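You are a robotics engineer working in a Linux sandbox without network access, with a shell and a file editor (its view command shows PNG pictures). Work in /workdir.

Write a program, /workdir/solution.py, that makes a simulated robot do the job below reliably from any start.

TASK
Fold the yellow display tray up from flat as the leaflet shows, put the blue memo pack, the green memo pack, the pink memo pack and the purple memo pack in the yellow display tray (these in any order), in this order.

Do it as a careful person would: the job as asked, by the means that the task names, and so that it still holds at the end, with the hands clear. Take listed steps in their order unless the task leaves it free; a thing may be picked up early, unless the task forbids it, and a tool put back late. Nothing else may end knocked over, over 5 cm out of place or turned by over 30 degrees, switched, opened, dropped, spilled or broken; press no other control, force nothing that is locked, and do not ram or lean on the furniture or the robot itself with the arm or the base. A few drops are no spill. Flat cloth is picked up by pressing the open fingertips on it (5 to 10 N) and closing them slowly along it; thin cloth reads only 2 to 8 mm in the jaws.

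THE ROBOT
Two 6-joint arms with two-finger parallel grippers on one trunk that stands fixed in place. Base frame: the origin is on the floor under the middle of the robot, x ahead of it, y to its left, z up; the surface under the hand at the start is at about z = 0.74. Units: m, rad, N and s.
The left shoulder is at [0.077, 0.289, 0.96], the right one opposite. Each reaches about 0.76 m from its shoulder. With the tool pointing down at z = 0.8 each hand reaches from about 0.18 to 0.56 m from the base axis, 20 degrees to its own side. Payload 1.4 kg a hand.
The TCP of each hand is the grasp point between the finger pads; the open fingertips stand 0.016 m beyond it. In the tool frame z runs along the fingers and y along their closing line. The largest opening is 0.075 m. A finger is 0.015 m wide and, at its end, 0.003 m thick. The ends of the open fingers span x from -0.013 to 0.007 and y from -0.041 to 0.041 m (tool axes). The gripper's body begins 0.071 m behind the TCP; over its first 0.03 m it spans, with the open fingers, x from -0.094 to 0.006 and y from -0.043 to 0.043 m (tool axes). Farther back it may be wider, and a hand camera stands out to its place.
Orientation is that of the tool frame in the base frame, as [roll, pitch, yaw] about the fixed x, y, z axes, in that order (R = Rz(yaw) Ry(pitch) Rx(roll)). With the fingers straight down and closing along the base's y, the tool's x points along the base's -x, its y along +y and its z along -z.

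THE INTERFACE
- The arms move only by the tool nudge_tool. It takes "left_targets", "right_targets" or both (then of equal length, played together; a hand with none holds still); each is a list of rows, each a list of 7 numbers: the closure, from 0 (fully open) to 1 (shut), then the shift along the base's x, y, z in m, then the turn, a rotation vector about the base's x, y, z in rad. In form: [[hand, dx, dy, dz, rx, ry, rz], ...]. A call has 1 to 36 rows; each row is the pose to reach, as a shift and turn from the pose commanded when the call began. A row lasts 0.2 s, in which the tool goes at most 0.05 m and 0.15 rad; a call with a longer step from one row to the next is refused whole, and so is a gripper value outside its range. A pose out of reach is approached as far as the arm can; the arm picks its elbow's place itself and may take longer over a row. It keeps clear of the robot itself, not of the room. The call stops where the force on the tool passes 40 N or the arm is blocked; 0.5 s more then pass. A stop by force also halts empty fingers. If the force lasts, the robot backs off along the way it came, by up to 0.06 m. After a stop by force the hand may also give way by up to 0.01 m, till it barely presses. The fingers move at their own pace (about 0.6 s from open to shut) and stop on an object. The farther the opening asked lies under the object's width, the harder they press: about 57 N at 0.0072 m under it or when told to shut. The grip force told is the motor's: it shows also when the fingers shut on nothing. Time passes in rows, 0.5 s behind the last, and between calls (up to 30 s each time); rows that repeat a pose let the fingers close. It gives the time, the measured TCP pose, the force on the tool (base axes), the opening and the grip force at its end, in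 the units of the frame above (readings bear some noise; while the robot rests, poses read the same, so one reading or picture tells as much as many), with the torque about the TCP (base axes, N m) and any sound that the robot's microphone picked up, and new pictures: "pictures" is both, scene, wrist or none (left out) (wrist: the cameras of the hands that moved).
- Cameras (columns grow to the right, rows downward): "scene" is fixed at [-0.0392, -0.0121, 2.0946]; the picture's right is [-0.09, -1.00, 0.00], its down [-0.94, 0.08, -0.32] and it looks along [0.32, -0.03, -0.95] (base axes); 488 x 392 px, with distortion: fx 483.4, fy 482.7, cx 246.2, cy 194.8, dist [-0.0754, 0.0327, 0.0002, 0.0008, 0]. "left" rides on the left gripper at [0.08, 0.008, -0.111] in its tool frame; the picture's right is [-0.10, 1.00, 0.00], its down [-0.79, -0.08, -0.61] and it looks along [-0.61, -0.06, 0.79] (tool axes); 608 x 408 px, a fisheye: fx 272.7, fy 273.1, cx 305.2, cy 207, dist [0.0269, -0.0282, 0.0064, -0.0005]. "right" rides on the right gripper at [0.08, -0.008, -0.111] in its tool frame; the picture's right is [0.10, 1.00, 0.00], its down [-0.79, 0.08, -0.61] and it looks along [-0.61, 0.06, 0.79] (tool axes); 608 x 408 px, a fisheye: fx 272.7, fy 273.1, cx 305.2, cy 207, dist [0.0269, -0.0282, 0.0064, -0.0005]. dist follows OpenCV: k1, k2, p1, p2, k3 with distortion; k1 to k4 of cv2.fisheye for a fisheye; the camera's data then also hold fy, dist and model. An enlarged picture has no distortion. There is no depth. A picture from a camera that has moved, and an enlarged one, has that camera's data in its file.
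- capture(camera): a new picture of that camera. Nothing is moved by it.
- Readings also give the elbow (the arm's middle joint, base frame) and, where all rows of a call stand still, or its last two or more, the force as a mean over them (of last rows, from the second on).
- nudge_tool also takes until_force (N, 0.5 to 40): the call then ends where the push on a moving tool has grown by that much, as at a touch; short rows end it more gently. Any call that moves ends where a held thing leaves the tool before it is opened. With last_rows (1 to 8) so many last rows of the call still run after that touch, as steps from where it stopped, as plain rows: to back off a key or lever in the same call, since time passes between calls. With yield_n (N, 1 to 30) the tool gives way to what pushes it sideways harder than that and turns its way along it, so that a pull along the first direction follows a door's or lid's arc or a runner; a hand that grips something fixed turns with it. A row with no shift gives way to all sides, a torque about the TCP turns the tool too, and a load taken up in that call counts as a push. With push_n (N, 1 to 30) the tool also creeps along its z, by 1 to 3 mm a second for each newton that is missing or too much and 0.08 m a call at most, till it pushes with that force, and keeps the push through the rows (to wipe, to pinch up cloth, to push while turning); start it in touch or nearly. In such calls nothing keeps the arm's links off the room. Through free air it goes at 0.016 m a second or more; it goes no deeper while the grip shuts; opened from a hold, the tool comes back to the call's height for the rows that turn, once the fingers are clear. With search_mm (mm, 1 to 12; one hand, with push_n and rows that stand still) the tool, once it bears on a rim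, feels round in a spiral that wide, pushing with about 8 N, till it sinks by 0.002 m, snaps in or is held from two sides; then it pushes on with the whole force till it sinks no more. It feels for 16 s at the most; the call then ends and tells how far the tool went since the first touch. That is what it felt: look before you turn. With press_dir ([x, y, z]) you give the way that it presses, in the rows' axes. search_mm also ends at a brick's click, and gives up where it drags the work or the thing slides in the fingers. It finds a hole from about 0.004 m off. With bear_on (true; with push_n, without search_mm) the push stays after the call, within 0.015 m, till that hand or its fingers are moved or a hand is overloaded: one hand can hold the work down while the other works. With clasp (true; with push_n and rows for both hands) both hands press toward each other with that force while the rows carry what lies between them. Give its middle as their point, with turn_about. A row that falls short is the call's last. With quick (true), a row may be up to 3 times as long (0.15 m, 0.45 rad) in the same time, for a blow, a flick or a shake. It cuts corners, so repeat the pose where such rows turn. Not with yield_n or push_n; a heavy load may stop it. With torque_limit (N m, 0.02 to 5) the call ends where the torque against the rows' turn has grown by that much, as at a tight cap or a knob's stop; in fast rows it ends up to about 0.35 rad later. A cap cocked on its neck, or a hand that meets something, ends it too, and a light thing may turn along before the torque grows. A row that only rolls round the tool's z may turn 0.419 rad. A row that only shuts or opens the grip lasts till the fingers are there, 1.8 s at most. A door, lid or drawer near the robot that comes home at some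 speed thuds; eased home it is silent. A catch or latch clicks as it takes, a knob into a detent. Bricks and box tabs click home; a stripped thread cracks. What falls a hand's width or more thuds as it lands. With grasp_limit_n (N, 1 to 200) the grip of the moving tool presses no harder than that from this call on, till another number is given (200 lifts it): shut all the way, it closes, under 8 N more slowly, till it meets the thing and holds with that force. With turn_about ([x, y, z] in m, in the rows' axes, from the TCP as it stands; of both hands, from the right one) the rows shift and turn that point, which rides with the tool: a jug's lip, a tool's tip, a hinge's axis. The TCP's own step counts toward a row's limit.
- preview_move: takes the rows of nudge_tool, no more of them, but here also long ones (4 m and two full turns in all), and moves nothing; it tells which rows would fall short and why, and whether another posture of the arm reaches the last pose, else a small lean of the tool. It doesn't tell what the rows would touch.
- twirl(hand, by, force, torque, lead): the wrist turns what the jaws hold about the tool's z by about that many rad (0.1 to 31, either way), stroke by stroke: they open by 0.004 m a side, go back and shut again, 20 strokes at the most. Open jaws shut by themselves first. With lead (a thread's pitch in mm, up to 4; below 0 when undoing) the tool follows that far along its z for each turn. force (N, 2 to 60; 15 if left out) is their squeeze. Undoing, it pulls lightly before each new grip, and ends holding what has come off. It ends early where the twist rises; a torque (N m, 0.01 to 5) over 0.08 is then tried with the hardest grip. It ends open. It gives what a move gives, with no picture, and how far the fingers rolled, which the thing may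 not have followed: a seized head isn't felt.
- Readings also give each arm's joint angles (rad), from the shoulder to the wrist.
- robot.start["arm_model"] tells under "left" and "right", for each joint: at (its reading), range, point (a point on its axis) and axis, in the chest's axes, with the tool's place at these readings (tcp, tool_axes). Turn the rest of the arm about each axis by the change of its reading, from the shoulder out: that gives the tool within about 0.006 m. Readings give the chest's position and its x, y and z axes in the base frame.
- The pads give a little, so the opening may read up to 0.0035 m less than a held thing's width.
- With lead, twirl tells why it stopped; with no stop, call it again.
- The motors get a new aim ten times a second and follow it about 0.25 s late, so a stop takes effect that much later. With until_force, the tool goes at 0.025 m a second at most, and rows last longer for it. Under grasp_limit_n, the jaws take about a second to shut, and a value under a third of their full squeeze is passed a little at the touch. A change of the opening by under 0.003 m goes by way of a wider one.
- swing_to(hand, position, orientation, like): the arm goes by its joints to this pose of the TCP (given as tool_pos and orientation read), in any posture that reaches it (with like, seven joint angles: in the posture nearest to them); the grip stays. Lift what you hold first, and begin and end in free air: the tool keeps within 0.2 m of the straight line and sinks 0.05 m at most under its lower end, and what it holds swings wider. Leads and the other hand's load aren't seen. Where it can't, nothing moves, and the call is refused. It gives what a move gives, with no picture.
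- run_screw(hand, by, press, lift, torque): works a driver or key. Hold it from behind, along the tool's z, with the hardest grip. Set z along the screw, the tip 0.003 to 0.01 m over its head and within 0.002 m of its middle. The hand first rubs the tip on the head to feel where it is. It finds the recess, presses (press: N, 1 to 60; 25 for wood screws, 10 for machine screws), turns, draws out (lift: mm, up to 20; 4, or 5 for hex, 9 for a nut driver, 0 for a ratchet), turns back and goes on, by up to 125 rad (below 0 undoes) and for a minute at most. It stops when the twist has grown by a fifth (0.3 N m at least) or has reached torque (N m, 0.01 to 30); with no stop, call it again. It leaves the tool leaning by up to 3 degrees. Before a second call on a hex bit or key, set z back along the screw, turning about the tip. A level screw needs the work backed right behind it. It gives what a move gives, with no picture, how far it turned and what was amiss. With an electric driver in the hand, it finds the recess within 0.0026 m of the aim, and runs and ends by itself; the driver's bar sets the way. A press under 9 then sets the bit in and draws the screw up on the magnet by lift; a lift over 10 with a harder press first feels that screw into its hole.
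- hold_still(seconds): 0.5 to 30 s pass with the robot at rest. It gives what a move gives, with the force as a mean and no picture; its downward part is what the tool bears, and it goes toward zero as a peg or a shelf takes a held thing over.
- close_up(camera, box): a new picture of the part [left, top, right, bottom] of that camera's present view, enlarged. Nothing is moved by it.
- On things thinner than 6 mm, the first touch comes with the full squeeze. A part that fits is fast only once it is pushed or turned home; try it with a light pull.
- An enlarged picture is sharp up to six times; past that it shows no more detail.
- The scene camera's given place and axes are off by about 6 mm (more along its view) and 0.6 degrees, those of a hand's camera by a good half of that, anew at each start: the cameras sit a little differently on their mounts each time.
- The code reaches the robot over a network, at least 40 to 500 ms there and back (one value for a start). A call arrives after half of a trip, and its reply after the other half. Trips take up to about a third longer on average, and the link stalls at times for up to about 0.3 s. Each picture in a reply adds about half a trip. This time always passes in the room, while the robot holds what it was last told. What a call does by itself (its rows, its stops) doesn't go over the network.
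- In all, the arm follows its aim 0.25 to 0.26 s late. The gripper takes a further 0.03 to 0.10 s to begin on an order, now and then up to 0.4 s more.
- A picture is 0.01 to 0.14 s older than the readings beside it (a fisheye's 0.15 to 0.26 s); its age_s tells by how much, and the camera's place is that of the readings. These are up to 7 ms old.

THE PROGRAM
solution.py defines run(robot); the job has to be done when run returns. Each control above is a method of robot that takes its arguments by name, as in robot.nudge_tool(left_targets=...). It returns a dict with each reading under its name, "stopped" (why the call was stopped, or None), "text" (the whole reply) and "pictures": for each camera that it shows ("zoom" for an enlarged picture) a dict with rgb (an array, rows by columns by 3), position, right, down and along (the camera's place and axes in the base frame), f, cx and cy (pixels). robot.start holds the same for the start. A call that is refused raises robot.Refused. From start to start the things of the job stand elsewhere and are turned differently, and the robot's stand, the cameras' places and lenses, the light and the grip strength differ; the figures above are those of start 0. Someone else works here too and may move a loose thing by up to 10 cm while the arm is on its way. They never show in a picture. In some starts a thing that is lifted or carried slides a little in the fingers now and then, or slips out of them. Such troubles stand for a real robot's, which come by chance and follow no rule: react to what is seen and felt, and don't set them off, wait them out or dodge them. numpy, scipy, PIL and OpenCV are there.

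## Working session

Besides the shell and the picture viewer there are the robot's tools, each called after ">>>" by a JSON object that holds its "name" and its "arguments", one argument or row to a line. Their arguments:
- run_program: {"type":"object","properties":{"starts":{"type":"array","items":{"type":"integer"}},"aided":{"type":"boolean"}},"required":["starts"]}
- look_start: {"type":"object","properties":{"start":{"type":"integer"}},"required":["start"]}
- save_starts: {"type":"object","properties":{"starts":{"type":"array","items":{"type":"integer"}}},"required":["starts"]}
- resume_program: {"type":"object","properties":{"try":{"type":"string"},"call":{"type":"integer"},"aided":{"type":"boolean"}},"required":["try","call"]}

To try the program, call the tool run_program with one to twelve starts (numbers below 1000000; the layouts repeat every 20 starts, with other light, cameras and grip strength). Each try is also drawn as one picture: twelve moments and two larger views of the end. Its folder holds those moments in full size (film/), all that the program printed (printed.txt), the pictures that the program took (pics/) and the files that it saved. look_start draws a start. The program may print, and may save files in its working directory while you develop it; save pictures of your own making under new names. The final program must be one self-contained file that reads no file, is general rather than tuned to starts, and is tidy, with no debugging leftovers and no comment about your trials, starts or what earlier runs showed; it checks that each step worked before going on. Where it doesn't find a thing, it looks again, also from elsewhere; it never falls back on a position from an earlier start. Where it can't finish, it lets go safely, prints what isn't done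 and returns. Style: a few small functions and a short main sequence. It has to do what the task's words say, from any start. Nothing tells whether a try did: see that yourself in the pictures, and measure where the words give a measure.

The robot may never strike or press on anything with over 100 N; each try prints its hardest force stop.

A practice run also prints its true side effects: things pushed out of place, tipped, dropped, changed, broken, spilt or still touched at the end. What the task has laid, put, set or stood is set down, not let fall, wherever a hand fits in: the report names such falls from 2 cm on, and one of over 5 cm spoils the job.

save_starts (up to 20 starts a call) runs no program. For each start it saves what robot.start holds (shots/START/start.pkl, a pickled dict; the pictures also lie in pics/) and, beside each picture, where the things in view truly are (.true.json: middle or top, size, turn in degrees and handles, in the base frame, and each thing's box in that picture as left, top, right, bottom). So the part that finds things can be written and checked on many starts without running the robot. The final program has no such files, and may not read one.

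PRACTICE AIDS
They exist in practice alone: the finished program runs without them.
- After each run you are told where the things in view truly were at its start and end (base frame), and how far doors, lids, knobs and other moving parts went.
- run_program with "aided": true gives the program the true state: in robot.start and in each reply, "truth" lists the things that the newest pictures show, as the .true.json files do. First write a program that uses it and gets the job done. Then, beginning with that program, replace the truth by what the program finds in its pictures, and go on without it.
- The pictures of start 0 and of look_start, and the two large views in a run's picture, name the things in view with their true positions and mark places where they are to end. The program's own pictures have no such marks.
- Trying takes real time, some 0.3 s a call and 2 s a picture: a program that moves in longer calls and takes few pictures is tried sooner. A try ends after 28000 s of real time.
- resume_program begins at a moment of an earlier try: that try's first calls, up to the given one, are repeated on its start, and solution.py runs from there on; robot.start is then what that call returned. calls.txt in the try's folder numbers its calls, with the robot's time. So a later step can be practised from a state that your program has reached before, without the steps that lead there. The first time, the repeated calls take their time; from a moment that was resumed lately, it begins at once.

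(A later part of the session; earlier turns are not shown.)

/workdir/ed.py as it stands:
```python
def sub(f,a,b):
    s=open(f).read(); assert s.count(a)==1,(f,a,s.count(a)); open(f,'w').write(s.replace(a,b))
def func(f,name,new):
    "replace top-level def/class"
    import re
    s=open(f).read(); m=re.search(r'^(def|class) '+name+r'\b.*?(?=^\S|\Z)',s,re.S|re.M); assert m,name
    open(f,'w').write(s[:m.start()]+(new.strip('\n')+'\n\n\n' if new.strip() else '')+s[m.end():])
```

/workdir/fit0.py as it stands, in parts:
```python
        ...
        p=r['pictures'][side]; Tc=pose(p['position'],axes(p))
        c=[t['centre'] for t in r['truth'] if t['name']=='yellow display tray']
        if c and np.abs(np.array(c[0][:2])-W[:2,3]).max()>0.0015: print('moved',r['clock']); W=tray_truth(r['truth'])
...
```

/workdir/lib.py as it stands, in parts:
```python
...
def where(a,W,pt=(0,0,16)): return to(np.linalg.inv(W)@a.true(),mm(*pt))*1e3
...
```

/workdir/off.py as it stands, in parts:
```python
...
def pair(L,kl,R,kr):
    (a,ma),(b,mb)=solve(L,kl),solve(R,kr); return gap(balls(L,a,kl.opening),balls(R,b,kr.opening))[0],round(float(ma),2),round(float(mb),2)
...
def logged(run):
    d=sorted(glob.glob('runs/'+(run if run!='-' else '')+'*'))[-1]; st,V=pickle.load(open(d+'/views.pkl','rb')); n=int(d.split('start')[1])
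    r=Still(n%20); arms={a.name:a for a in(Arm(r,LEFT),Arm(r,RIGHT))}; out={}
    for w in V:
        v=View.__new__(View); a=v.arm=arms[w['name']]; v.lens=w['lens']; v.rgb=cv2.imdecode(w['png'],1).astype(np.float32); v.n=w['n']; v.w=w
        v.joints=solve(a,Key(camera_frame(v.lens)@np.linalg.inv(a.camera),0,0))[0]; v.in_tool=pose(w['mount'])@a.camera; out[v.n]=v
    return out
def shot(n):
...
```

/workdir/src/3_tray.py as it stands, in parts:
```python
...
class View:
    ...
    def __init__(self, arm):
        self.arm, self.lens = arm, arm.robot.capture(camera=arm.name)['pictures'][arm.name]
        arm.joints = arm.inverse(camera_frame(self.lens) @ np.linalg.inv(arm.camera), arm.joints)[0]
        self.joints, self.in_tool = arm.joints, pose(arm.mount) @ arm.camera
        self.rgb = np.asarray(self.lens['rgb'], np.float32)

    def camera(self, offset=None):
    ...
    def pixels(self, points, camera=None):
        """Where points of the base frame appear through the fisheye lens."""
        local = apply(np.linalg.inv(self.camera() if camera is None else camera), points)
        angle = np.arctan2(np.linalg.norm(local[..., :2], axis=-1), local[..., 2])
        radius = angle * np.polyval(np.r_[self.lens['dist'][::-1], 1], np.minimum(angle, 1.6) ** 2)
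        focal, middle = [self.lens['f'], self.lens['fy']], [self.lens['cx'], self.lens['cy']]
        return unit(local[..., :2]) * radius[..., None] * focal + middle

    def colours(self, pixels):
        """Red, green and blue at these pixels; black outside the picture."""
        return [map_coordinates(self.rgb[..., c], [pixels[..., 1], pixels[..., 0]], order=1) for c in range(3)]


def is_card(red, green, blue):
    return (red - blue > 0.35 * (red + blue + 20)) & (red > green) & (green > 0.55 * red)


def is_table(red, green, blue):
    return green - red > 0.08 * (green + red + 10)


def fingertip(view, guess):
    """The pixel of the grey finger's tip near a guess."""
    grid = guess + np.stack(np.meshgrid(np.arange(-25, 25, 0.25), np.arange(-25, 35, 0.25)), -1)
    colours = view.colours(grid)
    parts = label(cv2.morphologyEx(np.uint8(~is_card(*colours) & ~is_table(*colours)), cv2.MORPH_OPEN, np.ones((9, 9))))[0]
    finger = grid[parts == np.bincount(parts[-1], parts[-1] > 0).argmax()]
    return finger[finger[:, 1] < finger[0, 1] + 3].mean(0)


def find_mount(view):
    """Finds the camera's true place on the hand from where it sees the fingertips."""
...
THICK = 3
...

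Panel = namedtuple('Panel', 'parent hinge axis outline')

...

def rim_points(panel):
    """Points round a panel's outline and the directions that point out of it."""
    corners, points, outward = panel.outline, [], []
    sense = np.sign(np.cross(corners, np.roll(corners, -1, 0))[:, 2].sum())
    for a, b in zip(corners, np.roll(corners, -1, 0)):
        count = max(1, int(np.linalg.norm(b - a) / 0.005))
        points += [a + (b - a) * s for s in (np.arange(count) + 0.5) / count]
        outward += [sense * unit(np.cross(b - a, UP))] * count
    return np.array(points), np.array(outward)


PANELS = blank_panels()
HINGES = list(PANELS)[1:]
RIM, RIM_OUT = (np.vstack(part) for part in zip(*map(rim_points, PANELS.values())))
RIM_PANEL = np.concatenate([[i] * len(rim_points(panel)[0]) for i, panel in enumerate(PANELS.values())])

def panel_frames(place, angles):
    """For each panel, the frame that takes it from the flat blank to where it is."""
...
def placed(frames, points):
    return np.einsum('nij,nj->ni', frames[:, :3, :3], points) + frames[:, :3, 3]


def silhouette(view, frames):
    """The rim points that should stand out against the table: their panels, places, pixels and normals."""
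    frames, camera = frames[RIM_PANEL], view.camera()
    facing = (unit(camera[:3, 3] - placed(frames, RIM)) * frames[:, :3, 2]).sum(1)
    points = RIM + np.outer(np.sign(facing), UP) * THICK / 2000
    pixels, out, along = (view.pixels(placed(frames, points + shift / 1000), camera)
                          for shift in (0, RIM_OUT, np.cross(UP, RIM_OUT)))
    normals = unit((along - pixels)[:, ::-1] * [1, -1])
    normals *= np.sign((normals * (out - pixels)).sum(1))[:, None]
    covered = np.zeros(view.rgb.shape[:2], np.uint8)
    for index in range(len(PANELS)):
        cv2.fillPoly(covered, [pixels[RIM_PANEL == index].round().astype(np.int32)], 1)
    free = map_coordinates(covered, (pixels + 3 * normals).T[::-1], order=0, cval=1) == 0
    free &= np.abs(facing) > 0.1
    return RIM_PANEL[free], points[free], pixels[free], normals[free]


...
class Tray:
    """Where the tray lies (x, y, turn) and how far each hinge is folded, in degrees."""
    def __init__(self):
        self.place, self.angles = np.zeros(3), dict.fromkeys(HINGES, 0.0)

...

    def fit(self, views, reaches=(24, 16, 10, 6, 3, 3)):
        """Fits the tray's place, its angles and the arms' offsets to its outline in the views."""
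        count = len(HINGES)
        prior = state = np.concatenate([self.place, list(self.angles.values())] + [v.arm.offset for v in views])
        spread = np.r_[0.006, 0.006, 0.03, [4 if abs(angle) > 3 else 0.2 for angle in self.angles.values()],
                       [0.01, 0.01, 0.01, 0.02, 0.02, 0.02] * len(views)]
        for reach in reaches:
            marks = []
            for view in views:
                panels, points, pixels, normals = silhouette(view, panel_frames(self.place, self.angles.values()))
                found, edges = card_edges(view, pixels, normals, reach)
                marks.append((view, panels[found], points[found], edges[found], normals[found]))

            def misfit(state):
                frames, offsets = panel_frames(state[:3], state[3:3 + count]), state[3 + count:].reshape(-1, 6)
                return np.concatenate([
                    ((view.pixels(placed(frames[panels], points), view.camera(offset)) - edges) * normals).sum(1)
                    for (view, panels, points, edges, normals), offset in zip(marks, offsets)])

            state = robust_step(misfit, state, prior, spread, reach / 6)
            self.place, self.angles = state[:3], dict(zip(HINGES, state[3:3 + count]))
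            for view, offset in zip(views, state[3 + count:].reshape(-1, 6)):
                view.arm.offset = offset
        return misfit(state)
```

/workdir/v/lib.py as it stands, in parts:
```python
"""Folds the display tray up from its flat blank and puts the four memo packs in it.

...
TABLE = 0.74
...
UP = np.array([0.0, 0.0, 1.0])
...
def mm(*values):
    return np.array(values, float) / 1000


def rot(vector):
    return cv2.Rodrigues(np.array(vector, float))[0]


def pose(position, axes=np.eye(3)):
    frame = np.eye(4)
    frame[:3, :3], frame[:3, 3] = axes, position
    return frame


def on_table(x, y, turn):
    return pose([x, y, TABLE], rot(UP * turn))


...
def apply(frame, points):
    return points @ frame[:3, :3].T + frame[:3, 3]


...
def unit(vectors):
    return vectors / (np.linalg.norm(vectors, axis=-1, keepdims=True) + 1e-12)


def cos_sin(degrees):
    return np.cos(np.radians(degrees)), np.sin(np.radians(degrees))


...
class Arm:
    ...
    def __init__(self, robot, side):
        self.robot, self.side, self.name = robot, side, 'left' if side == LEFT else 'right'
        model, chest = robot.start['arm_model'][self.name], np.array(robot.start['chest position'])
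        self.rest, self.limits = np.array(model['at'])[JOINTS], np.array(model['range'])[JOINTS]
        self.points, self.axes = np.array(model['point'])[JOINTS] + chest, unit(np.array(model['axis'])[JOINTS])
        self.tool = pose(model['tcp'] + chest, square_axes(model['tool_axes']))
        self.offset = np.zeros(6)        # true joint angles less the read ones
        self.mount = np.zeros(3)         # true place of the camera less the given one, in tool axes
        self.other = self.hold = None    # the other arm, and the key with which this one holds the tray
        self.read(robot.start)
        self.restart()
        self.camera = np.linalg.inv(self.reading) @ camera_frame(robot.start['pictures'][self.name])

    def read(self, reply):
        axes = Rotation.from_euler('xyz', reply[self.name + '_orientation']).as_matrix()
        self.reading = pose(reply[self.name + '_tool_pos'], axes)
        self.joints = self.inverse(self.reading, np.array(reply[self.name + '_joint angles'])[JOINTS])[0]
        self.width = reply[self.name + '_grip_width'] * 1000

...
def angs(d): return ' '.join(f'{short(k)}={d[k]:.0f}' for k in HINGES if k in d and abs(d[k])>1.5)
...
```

View /workdir/v/a.png

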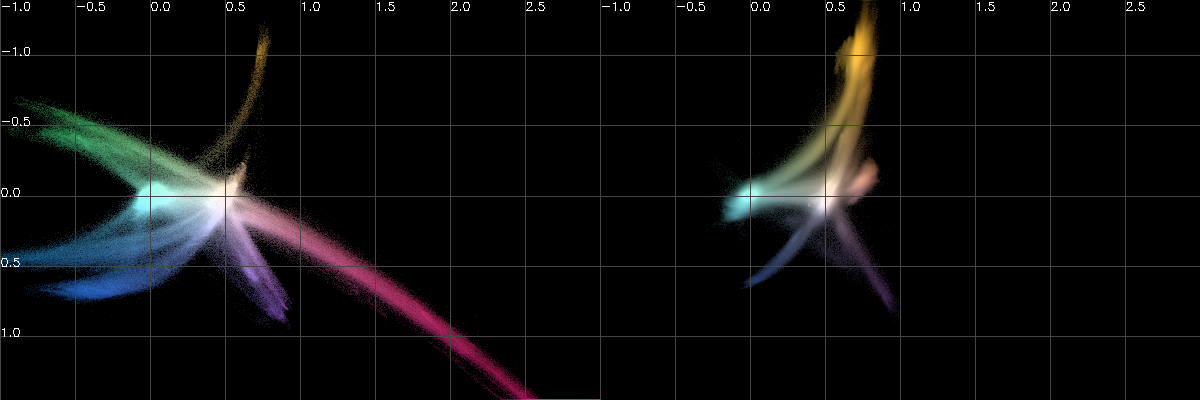

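```bash
cd /workdir && cat > v/t.py <<'EOF'
exec(open('off.py').read())
from PIL import Image
R=[]
for n in(2,3,6,8,9,15,17,18,1,7,13,16):
    V,T=shot(n); p=V[0].arm.robot.start['pictures']['scene']
    X,Y=np.meshgrid(np.arange(.9,.1,-.004),np.arange(.8,-.8,-.004),indexing='ij'); P=np.dstack([X,Y,X*0+.74])
    c=(P-p['position'])@np.array([p['right'],p['down'],p['along']]).T; q=c[...,:2]/c[...,2:]; r=(q**2).sum(2)[...,None]; q=q*(1+p['dist'][0]*r+p['dist'][1]*r*r)*[p['f'],p['fy']]+[p['cx'],p['cy']]
    im=cv2.remap(np.asarray(p['rgb']),q.astype(np.float32),None,1)
    for k,t in T.items():
        if 'pack' in k:
            C=apply(on_table(*t['centre'][:2],np.radians(t['yaw'])),mm((28,42,0),(-28,42,0),(-28,-42,0),(28,-42,0))); cv2.polylines(im,[np.c_[(.8-C[:,1])/.004,(.9-C[:,0])/.004].astype(np.int32)],True,(255,0,0))
    cv2.putText(im,str(n),(2,15),0,.6,(255,255,0),2); R.append(im)
Image.fromarray(np.vstack([np.hstack(R[i:i+3]) for i in range(0,12,3)])).save('v/a.png')
EOF
python3 v/t.py
```

```text
(no output)
```

View /workdir/v/a.png

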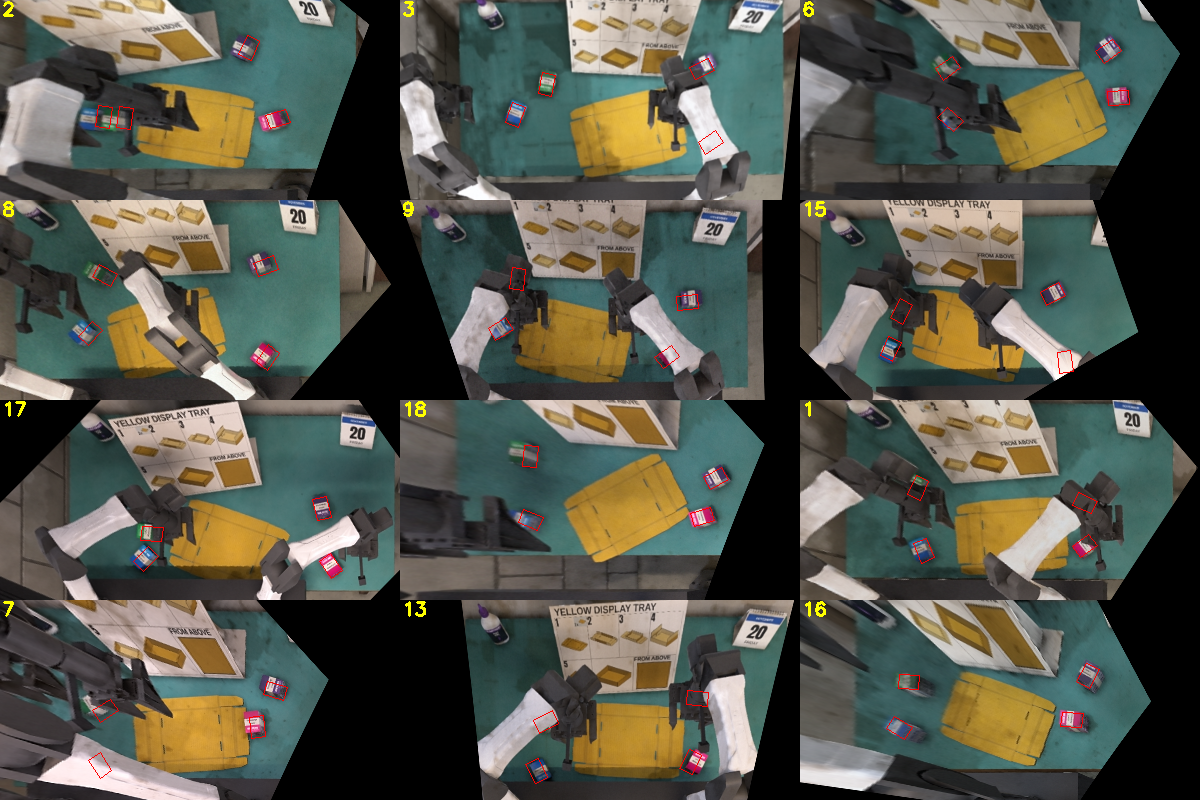

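```bash
cd /workdir && cat > v/e.py <<'EOF'
from ed import *
f='src/3_tray.py'
sub(f,'''        self.rgb = np.asarray(self.lens['rgb'], np.float32)
''','''        self.rgb = np.asarray(self.lens['rgb'], np.float32)
''')
sub(f,'''    def colours(self, pixels):''','''    def spot(self, pixel, height):
        """The point at a height over the table that appears at this pixel."""
        bearing, camera = (pixel - [self.lens['cx'], self.lens['cy']]) / self.lens['f'], self.camera()
        ray = camera[:3, :3] @ rot([-bearing[1], bearing[0], 0]) @ UP
        return camera[:3, 3] + ray * (TABLE + height - camera[2, 3]) / min(ray[2], -0.01)

    def colours(self, pixels):''')
sub(f,'''def fingertip(view, guess):''','''def filled(shape, outlines):
    """A mask of the pixels within any of the outlines."""
    mask = np.zeros(shape[:2], np.uint8)
    for outline in outlines:
        cv2.fillPoly(mask, [(outline * 16).round().astype(np.int32)], 1, shift=4)
    return mask


def total(weights, outlines):
    mask = filled(weights.shape, outlines)
    return cv2.mean(weights, mask)[0] * cv2.countNonZero(mask)


def climb(score, state, steps):
    """Goes from a state to the nearest peak of score, in ever smaller steps."""
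    best = score(state)
    for scale in (1, 1 / 2, 1 / 4, 1 / 8, 1 / 16):
        while True:
            trials = state + np.vstack([np.diag(steps), -np.diag(steps)]) * scale
            scores = [score(trial) for trial in trials]
            if max(scores) <= best:
                break
            state, best = trials[np.argmax(scores)], max(scores)
    return state


def fingertip(view, guess):''')
sub(f,'''    facing = (unit(camera[:3, 3] - placed(frames, RIM)) * frames[:, :3, 2]).sum(1)
    points = RIM + np.outer(np.sign(facing), UP) * THICK / 2000
''','''    sight = np.einsum('nij,ni->nj', frames[:, :3, :3], unit(camera[:3, 3] - placed(frames, RIM)))
    cut_shows = (sight * RIM_OUT).sum(1) > 0.6
    points = RIM + np.outer(np.sign(sight[:, 2]) * np.where(cut_shows, -1, 1), UP) * THICK / 2000
''')
sub(f,'''    covered = np.zeros(view.rgb.shape[:2], np.uint8)
    for index in range(len(PANELS)):
        cv2.fillPoly(covered, [pixels[RIM_PANEL == index].round().astype(np.int32)], 1)
''','''    covered = filled(view.rgb.shape, by_panel(pixels))
''')
sub(f,"free &= np.abs(facing) > 0.1","free &= np.abs(sight[:, 2]) > 0.1")
sub(f,'''def silhouette(view, frames):''','''def by_panel(pixels):
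    return np.split(pixels, np.flatnonzero(np.diff(RIM_PANEL)) + 1)


def silhouette(view, frames):''')
sub(f,'''    def fit(self, views,''','''    def find(self, views):
        """Searches for the place and the angles at which the tray covers most card and least table."""
        weights = [np.float32(is_card(*rgb)) - is_table(*rgb) for rgb in (np.moveaxis(v.rgb, 2, 0) for v in views)]

        def cover(place, angles):
            rim = placed(panel_frames(place, angles.values())[RIM_PANEL], RIM)
            return sum(total(w, by_panel(view.pixels(rim))) for view, w in zip(views, weights))

        self.place = climb(lambda place: cover(place, self.angles), self.place, [0.04, 0.04, 0.16])
        self.fit(views)

    def fit(self, views,''')
sub(f,"np.zeros(3), dict.fromkeys","np.array([0.35, 0, 0]), dict.fromkeys")
EOF
PYTHONPATH=. python3 v/e.py
cat > src/4_packs.py <<'EOF'
# ---------------------------------------------------------------- the packs

PACK = mm(85, 56, 27)
BAND = 0.015
COVERS = {'blue': lambda red, blue: (blue > 0.25) & (red < 0.38),
          'green': lambda red, blue: (blue < -0.18) & (red < 0.1),
          'pink': lambda red, blue: (blue > 0.12) & (red > 0.65 + 1.1 * blue),
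          'purple': lambda red, blue: (blue > 0.22) & (red > 0.47) & (red < 0.5 + 0.9 * blue)}


def tints(view):
    """How much redder and how much bluer than the table each pixel is, as logarithms."""
    rgb = np.moveaxis(cv2.GaussianBlur(view.rgb, (0, 0), 0.8), 2, 0)
    logs = np.log((rgb[::2] + 3) / (rgb[1] + 3))
    return logs - np.median(logs[:, is_table(*rgb)], axis=1)[:, None, None]


def pack_outlines(view, frame, camera):
    """How a pack, its white band and the two ends of its cover appear, and its surroundings."""
    def face(start, end, z=PACK[2], margin=0):
        side = PACK[1] / 2 + margin
        corners = np.array([(start, -side, z), (end, -side, z), (end, side, z), (start, side, z)])
        points = np.linspace(corners, np.roll(corners, -1, 0), 2, endpoint=False, axis=1).reshape(-1, 3)
        return np.float32(view.pixels(apply(frame, points), camera))

    def box(margin):
        return cv2.convexHull(np.vstack([face(-half - margin, half + margin, z, margin) for z in (0, PACK[2])]))

    half = PACK[0] / 2
    return box(0), face(-BAND, BAND), face(-half, -BAND), face(BAND, half), box(0.012)


def pack_in(view, colour):
    """How surely a view shows the pack of this colour (above 0 if it does), and the pack's frame."""
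    red, blue = tints(view)
    cover, camera = np.float32(COVERS[colour](red, blue) & (view.rgb.max(2) > 30)), view.camera()
    ground = np.float32((red < 0.27) & (np.abs(blue) < 0.18) | (red > 0.3) & (blue < -0.45))
    others = sum(test(red, blue) for name, test in COVERS.items() if name != colour)
    solid = np.float32(0.4 + 0.6 * cover - 1.4 * (ground + others))

    def frame(state):
        middle = np.r_[state[:2], TABLE]
        return pose(middle + unit(camera[:3, 3] - middle) * state[3], rot(UP * state[2]))

    def score(state):
        box, band, *ends, _ = pack_outlines(view, frame(state), camera)
        return (total(solid, [box]) + total(cover, ends) - total(cover, [band])) * (1 - (state[3] / 0.12) ** 2)

    def verdict(state):
        masks = [filled(cover.shape, [outline]) for outline in pack_outlines(view, frame(state), camera)]
        band, *ends = (cv2.mean(cover, mask)[0] for mask in masks[1:4])
        within, around = cv2.mean(ground, masks[0])[0], cv2.mean(ground, masks[4] - masks[0])[0]
        return min(min(ends) - 0.25, 0.45 - band, 2 * (0.2 - within), around - 0.5), frame(state)

    _, _, sizes, middles = cv2.connectedComponentsWithStats(np.uint8(cover))
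    found = [(0, None)]
    for blob in 1 + np.argsort(-sizes[1:, 4])[:3]:
        spot = view.spot(middles[blob], PACK[2])[:2]
        if sizes[blob, 4] > 30 and np.linalg.norm(spot) < 1:
            guesses = [np.r_[spot + 0.028 * np.array(cos_sin(turn)), np.radians(turn), 0] for turn in range(0, 360, 15)]
            found.append(verdict(climb(score, max(guesses, key=score), [0.008, 0.008, 0.2, 0.02])))
    return max(found, key=lambda pair: pair[0])


EOF
cat > v/t.py <<'EOF'
exec(open('off.py').read())
import time; E=[];miss=[];t0=time.time();TE=[]
for n in range(60):
    V,T=shot(n); tray=Tray()
    for v in V: find_mount(v)
    tray.find(V); t=T['yellow display tray']; e=np.r_[(tray.place[:2]-t['centre'][:2])*1e3,(np.degrees(tray.place[2])-t['yaw'])%180-90]; TE.append(e)
    if np.abs(e).max()>20: print('tray',n,e)
    for c,s in(('blue',0),('green',0),('pink',1),('purple',1)):
        q,F=pack_in(V[s],c)
        if q<=0: miss.append(f'{n}{c[:2]}'); continue
        t=T[c+' memo pack']; e=np.r_[(F[:3,3]-t['centre']+[0,0,.0135])*1e3,(np.degrees(np.arctan2(F[1,0],F[0,0]))-t['yaw'])%180-90,q*100]; E.append(e)
        if np.abs(e[:2]).max()>30 or abs(e[3])>12: print(n,c,e)
print(len(miss),*miss); print(np.percentile(E,[5,50,95],axis=0),np.percentile(TE,[0,50,100],axis=0),time.time()-t0)
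EOF
python3 v/t.py
```

```text
28 pink [ 31.3 -11.7   0.5   2.3  29.3]
58 0pi 1pu 2pu 3gr 3pu 6gr 6pu 7bl 8gr 8pu 9gr 10gr 10pu 11gr 12bl 13pu 15pu 16gr 17pu 18gr 22pu 23gr 23pu 24gr 26gr 28gr 28pu 29gr 30gr 30pu 31gr 32bl 32pi 33pi 35pu 36gr 36pu 37pi 38gr 39pu 41gr 42pu 43gr 43pu 44gr 46gr 46pi 48gr 48pu 50bl 50gr 50pu 51gr 52bl 54pu 55pu 56gr 58gr
[[ -9.4 -13.1 -13.9  -3.2  12.6]
 [  5.   -1.4  -7.4  -0.5  30.7]
 [ 19.5  10.5  -0.5   2.   35.8]] [[-5.6 -9.1 -2.5]
 [ 1.  -1.5 -0.2]
 [13.1  4.7  4.2]] 61.12229132652283
```

```bash
cd /workdir && cat > v/t.py <<'EOF'
exec(open('off.py').read())
from PIL import Image
R=[]
for m in "0pi 1pu 2pu 3gr 6gr 7bl 8gr 9gr 10gr 10pu 11gr 12bl 13pu 15pu 16gr 17pu 22pu 23gr 24gr 30gr 30pu 31gr 32bl 32pi 33pi 35pu 36gr 36pu 37pi 39pu 41gr 42pu 43gr 43pu 44gr 46gr 46pi 48gr 50bl 50gr 50pu 51gr 52bl 54pu 55pu 56gr".split():
    n=int(m[:-2]); c=[k for k in COVERS if k[:2]==m[-2:]][0]; V,T=shot(n); v=V[c[0]=='p']; x,y=np.clip(v.pixels(np.array(T[c+' memo pack']['centre'])).astype(int),0,[607,407])
    im=np.pad(v.rgb,((50,50),(50,50),(0,0)))[y+10:y+90,x+10:x+90].astype(np.uint8); cv2.putText(im,m,(0,10),0,.35,(255,255,0)); R.append(im)
R+=[R[0]*0]*2
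Image.fromarray(np.vstack([np.hstack(R[i:i+12]) for i in range(0,48,12)])).save('v/a.png')
EOF
python3 v/t.py
```

```text
(no output)
```

View /workdir/v/a.png

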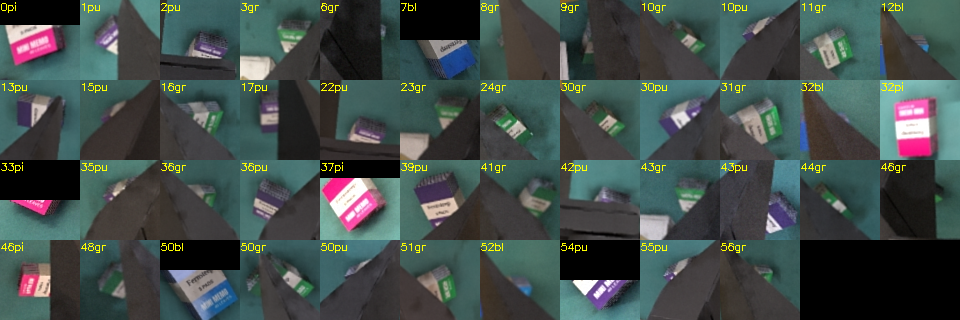

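```bash
cd /workdir && python3 - <<'EOF'
from ed import *
f='src/4_packs.py'
sub(f,"""        return min(min(ends) - 0.25, 0.45 - band, 2 * (0.2 - within), around - 0.5), frame(state)""","""        return min(sum(ends) - band, 1) * (around - 2 * within - 0.5) - 0.06 if sum(ends) > band else 0, frame(state)""")
EOF
cat > v/t.py <<'EOF'
exec(open('off.py').read())
np.set_printoptions(precision=2)
V,T=shot(32); v=V[1]; r,b=tints(v); x,y=v.pixels(np.array(T['pink memo pack']['centre'])).astype(int)
for dx,dy in((0,-18),(0,22),(30,0),(-30,0)): print(v.rgb[y+dy,x+dx],r[y+dy,x+dx].round(2),b[y+dy,x+dx].round(2))
E=[];miss=[]
for n in range(60):
    V,T=shot(n); tray=Tray()
    for v in V: find_mount(v)
    tray.find(V)
    for c,s in(('blue',0),('green',0),('pink',1),('purple',1)):
      for s2 in(0,1):
        q,F=pack_in(V[s2],c)
        if q<=0:
            if s==s2: miss.append(f'{n}{c[:2]}')
            continue
        t=T[c+' memo pack']; e=np.r_[(F[:3,3]-t['centre']+[0,0,.0135])*1e3,(np.degrees(np.arctan2(F[1,0],F[0,0]))-t['yaw'])%180-90,q*100]; E.append(e)
        if np.abs(e[:2]).max()>35 or abs(e[3])>15: print(n,c,s==s2,e.round())
print(len(miss),*miss); print(np.percentile(E,[5,50,95],axis=0))
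EOF
python3 v/t.py
```

```text
[255.  98. 191.] 1.36 0.67
[255.  37. 146.] 2.28 1.32
[110. 164. 160.] 0.04 0.0
[111. 169. 165.] 0.02 -0.0
8 green False [  5.  38. -17.   4.  19.]
28 purple False [41.  3. -9.  9. 11.]
57 1pu 2pu 3gr 3pu 4gr 6gr 6pu 8gr 8pu 9gr 10gr 10pu 11gr 15pu 16gr 17pu 18gr 18pu 20gr 22gr 22pu 23gr 23pu 24gr 26gr 28gr 28pu 29gr 30gr 30pu 31gr 32bl 35pu 36gr 36pu 38gr 40gr 41gr 42pu 43gr 43pu 44gr 44pu 46gr 46pi 46pu 48gr 48pu 49gr 50gr 50pu 51gr 52bl 55pu 56gr 58gr 58pu
[[ -9.44 -18.45 -13.73  -4.     6.37]
 [  4.5   -0.18  -6.51  -0.46  29.3 ]
 [ 18.79  17.98   0.41   3.86  37.25]]
```

```bash
cd /workdir && sed -i 's/red > 0.65 + 1.1 \* blue/red > 0.68 + 0.8 * blue/; s/red < 0.5 + 0.9 \* blue/red < 0.5 + 0.8 * blue/' src/4_packs.py && cat > v/t.py <<'EOF'
exec(open('off.py').read())
s=open('src/4_packs.py').read().replace("        return min(sum(ends)","        CAND.append((frame(state),max(ends),min(ends),band,within,around,masks[0].sum()/1e4,state[3]*10))\n        return min(sum(ends)"); exec(s)
G=[];B=[]
for n in range(60):
    V,T=shot(n); tray=Tray()
    for v in V: find_mount(v)
    tray.find(V)
    for c,s in(('blue',0),('green',0),('pink',1),('purple',1)):
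      for s2 in(0,1):
        CAND=[];pack_in(V[s2],c); t=T[c+' memo pack']
        for F,*q in CAND:
            d=np.linalg.norm(F[:2,3]-t['centre'][:2]); a=abs((np.degrees(np.arctan2(F[1,0],F[0,0]))-t['yaw'])%180-90)
            (G if d<.035 and a<12 and s==s2 else B if d>.05 or a>15 else []).append(np.r_[n,d*1e3,a,np.array(q)*100])
G=np.array(G);B=np.array(B); print(len(G),len(B)); print(np.percentile(G,[1,5,25,50,75,95,99],axis=0).round())
print(B[(B[:,3]>30)&(B[:,5]<40)&(B[:,6]<25)&(B[:,7]>25)].round())
EOF
python3 v/t.py
```

```text
397 49
[[  0.   1.   0.  41.   0.   0.   0.  45.   9. -20.]
 [  2.   2.   0.  63.   9.   1.   1.  60.  13. -18.]
 [ 15.   6.   1.  82.  67.   4.   2.  89.  19. -10.]
 [ 30.   9.   1.  92.  77.   8.   3.  94.  24.  -6.]
 [ 44.  13.   2.  97.  83.  13.   5.  96.  29.  -1.]
 [ 57.  23.   4.  99.  89.  17.  10.  98.  35.   4.]
 [ 59.  27.   9. 100.  94.  18.  12.  99.  39.  16.]]
[[ 17.  29.  87.  33.   0.   0.   0.  49.  21.  15.]
 [ 17.  33.  87.  32.   0.   0.   0.  48.  22.  32.]
 [ 24.  31.  90.  34.   0.   0.   2.  44.  24.  30.]
 [ 24.  15.  79.  32.   0.   0.   2.  29.  21.  22.]
 [ 28.  21.  16.  60.  15.   2.  12.  58.   8. -15.]
 [ 30.   7.  84.  31.   0.   0.   4.  35.  15.  19.]
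 [ 30.  27.  85.  33.   0.   0.   4.  33.  17.  23.]
 [ 48.  33.  15.  53.   0.   0.   5.  38.  17.  20.]
 [ 50.  29.  56.  35.   0.   1.  14.  59.  23. -10.]
 [ 52.  19.  83.  35.   0.   0.   7.  73.   5.   0.]]
```

```bash
cd /workdir && cat > v/e.py <<'EOF'
from ed import *
f='src/4_packs.py'
sub(f,"""        return min(sum(ends) - band, 1) * (around - 2 * within - 0.5) - 0.06 if sum(ends) > band else 0, frame(state)""",
"""        return (max(ends) > 0.4 and band < 0.3 and within < 0.16 and around > 0.55) * (sum(ends) + around), frame(state)""")
f='src/3_tray.py'
sub(f,'''        self.place = climb(lambda place: cover(place, self.angles), self.place, [0.04, 0.04, 0.16])
        self.fit(views)
''','''        def shift():
            self.place = climb(lambda place: cover(place, self.angles), self.place, [0.04, 0.04, 0.16])

        def refold():
            for shapes in SHAPES:
                best = max((self.angles | shape for shape in shapes), key=lambda angles: cover(self.place, angles))
                if cover(self.place, best) > cover(self.place, self.angles) + 250:
                    self.angles = best

        for improve in (shift, refold, shift, lambda: self.fit(views), refold, lambda: self.fit(views)):
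            improve()
''')
sub(f,'''def rim_points(panel):''','''def usual_shapes():
    """For each wall, ear and end flap, the angles at which it is likely to stand."""
    flaps = [(0, 0, 0), (22, 0, 0), (46, 0, 0), (50, 30, 0), (50, 57, 0), (50, 57, 45), (50, 30, 70), (90, 90, 90)]
    for a in (-1, 1):
        yield [{('wall', a): angle} for angle in (0, 12, 24, 40, 56, 70, 85)]
        yield from ([{('ear', a, b): angle} for angle in (-15, 0, 20, 45, 83)] for b in (-1, 1))
        yield [{(part, a): angle for part, angle in zip(FLAP, angles)} for angles in flaps]


def rim_points(panel):''')
sub(f,"HINGES = list(PANELS)[1:]\n","HINGES = list(PANELS)[1:]\nSHAPES = list(usual_shapes())\n")
sub(f,"Panel = namedtuple","FLAP = ('outer', 'top', 'inner')\n\nPanel = namedtuple")
sub(f,"118\n\nFLAP","118\nFLAP")
EOF
PYTHONPATH=. python3 v/e.py
cat > v/t.py <<'EOF'
exec(open('off.py').read())
import time
rng=np.random.default_rng(0)
for run in('040','044'):
  V=logged(run)
  for n,v in V.items():
    if 'survey' not in v.w['who'] or n<30 or v.arm.name=='left' or run=='044' and n<100: continue
    vs=[V[n-1],v] if n-1 in V else [v]
    print(n,len(vs),'true',(v.w['tplace']*[1e3,1e3,57.3]).round(),angs(v.w['tang']))
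    for trial in range(2):
        t=Tray(); t.place=v.w['place']+trial*rng.normal(0,[.05,.05,.15]); t.angles=dict(v.w['ang'])
        if trial: t.angles.update({('wall',-1):85,('wall',1):85,('ear',-1,-1):82,('ear',1,-1):82})
        for w in vs: w.arm.offset=w.w['offset']
        t0=time.time(); t.find(vs); print('      ',(t.place*[1e3,1e3,57.3]).round(),angs(t.angles),round(time.time()-t0,1))
EOF
python3 v/t.py
```

```text
41 1 true [362.  -5.   1.] fw=84 rfe=-14 lfe=-14
       [359. -10.   2.] fw=86 rfe=-14 lfe=-15 0.3
       [360. -13.   2.] fw=86 rfe=-13 lfe=-15 bw=74 0.3
68 1 true [356.  -6.  -1.] fw=84 rfe=-14 lfe=-14 bw=55
       [352. -17.  -2.] fw=86 rfe=-13 lfe=-14 0.3
       [355. -13.  -1.] fw=85 rfe=-13 lfe=-14 bw=60 0.4
72 2 true [356.  -6.  -1.] fw=84 rfe=-14 lfe=-14 bw=55
       [356.  -9.  -1.] fw=85 rfe=-14 lfe=-14 bw=54 0.6
       [355.  -9.  -1.] fw=86 rfe=-14 lfe=-14 bw=54 0.6
90 1 true [348.   1.   0.] fw=79 rfe=82 lfe=-14 bw=89 rbe=83
       [345.   0.   0.] fw=78 rfe=82 lfe=-14 bw=92 rbe=82 0.3
       [340.   1.   1.] fw=78 rfe=82 lfe=-14 bw=91 rbe=82 0.3
128 1 true [340.   5.   0.] fw=86 rfe=84 lfe=-14 rO=52 rT=57 rI=32 bw=87 rbe=86
       [344. -20.   0.] fw=81 rfe=85 lfe=-14 rO=89 rT=90 rI=90 bw=95 rbe=90 0.3
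       [340. -20.   0.] fw=83 rfe=85 lfe=-14 rO=92 rT=90 rI=90 bw=93 rbe=89 0.4
124 1 true [345.   6.  -1.] fw=87 rfe=84 lfe=-16 rO=52 rT=58 rI=51 bw=88 rbe=87
       [348. -23.  -1.] fw=82 rfe=85 lfe=-15 rO=91 rT=90 rI=90 bw=95 rbe=90 0.3
       [347. -23.  -1.] fw=83 rfe=86 lfe=-15 rO=92 rT=90 rI=90 bw=94 rbe=89 0.4
```

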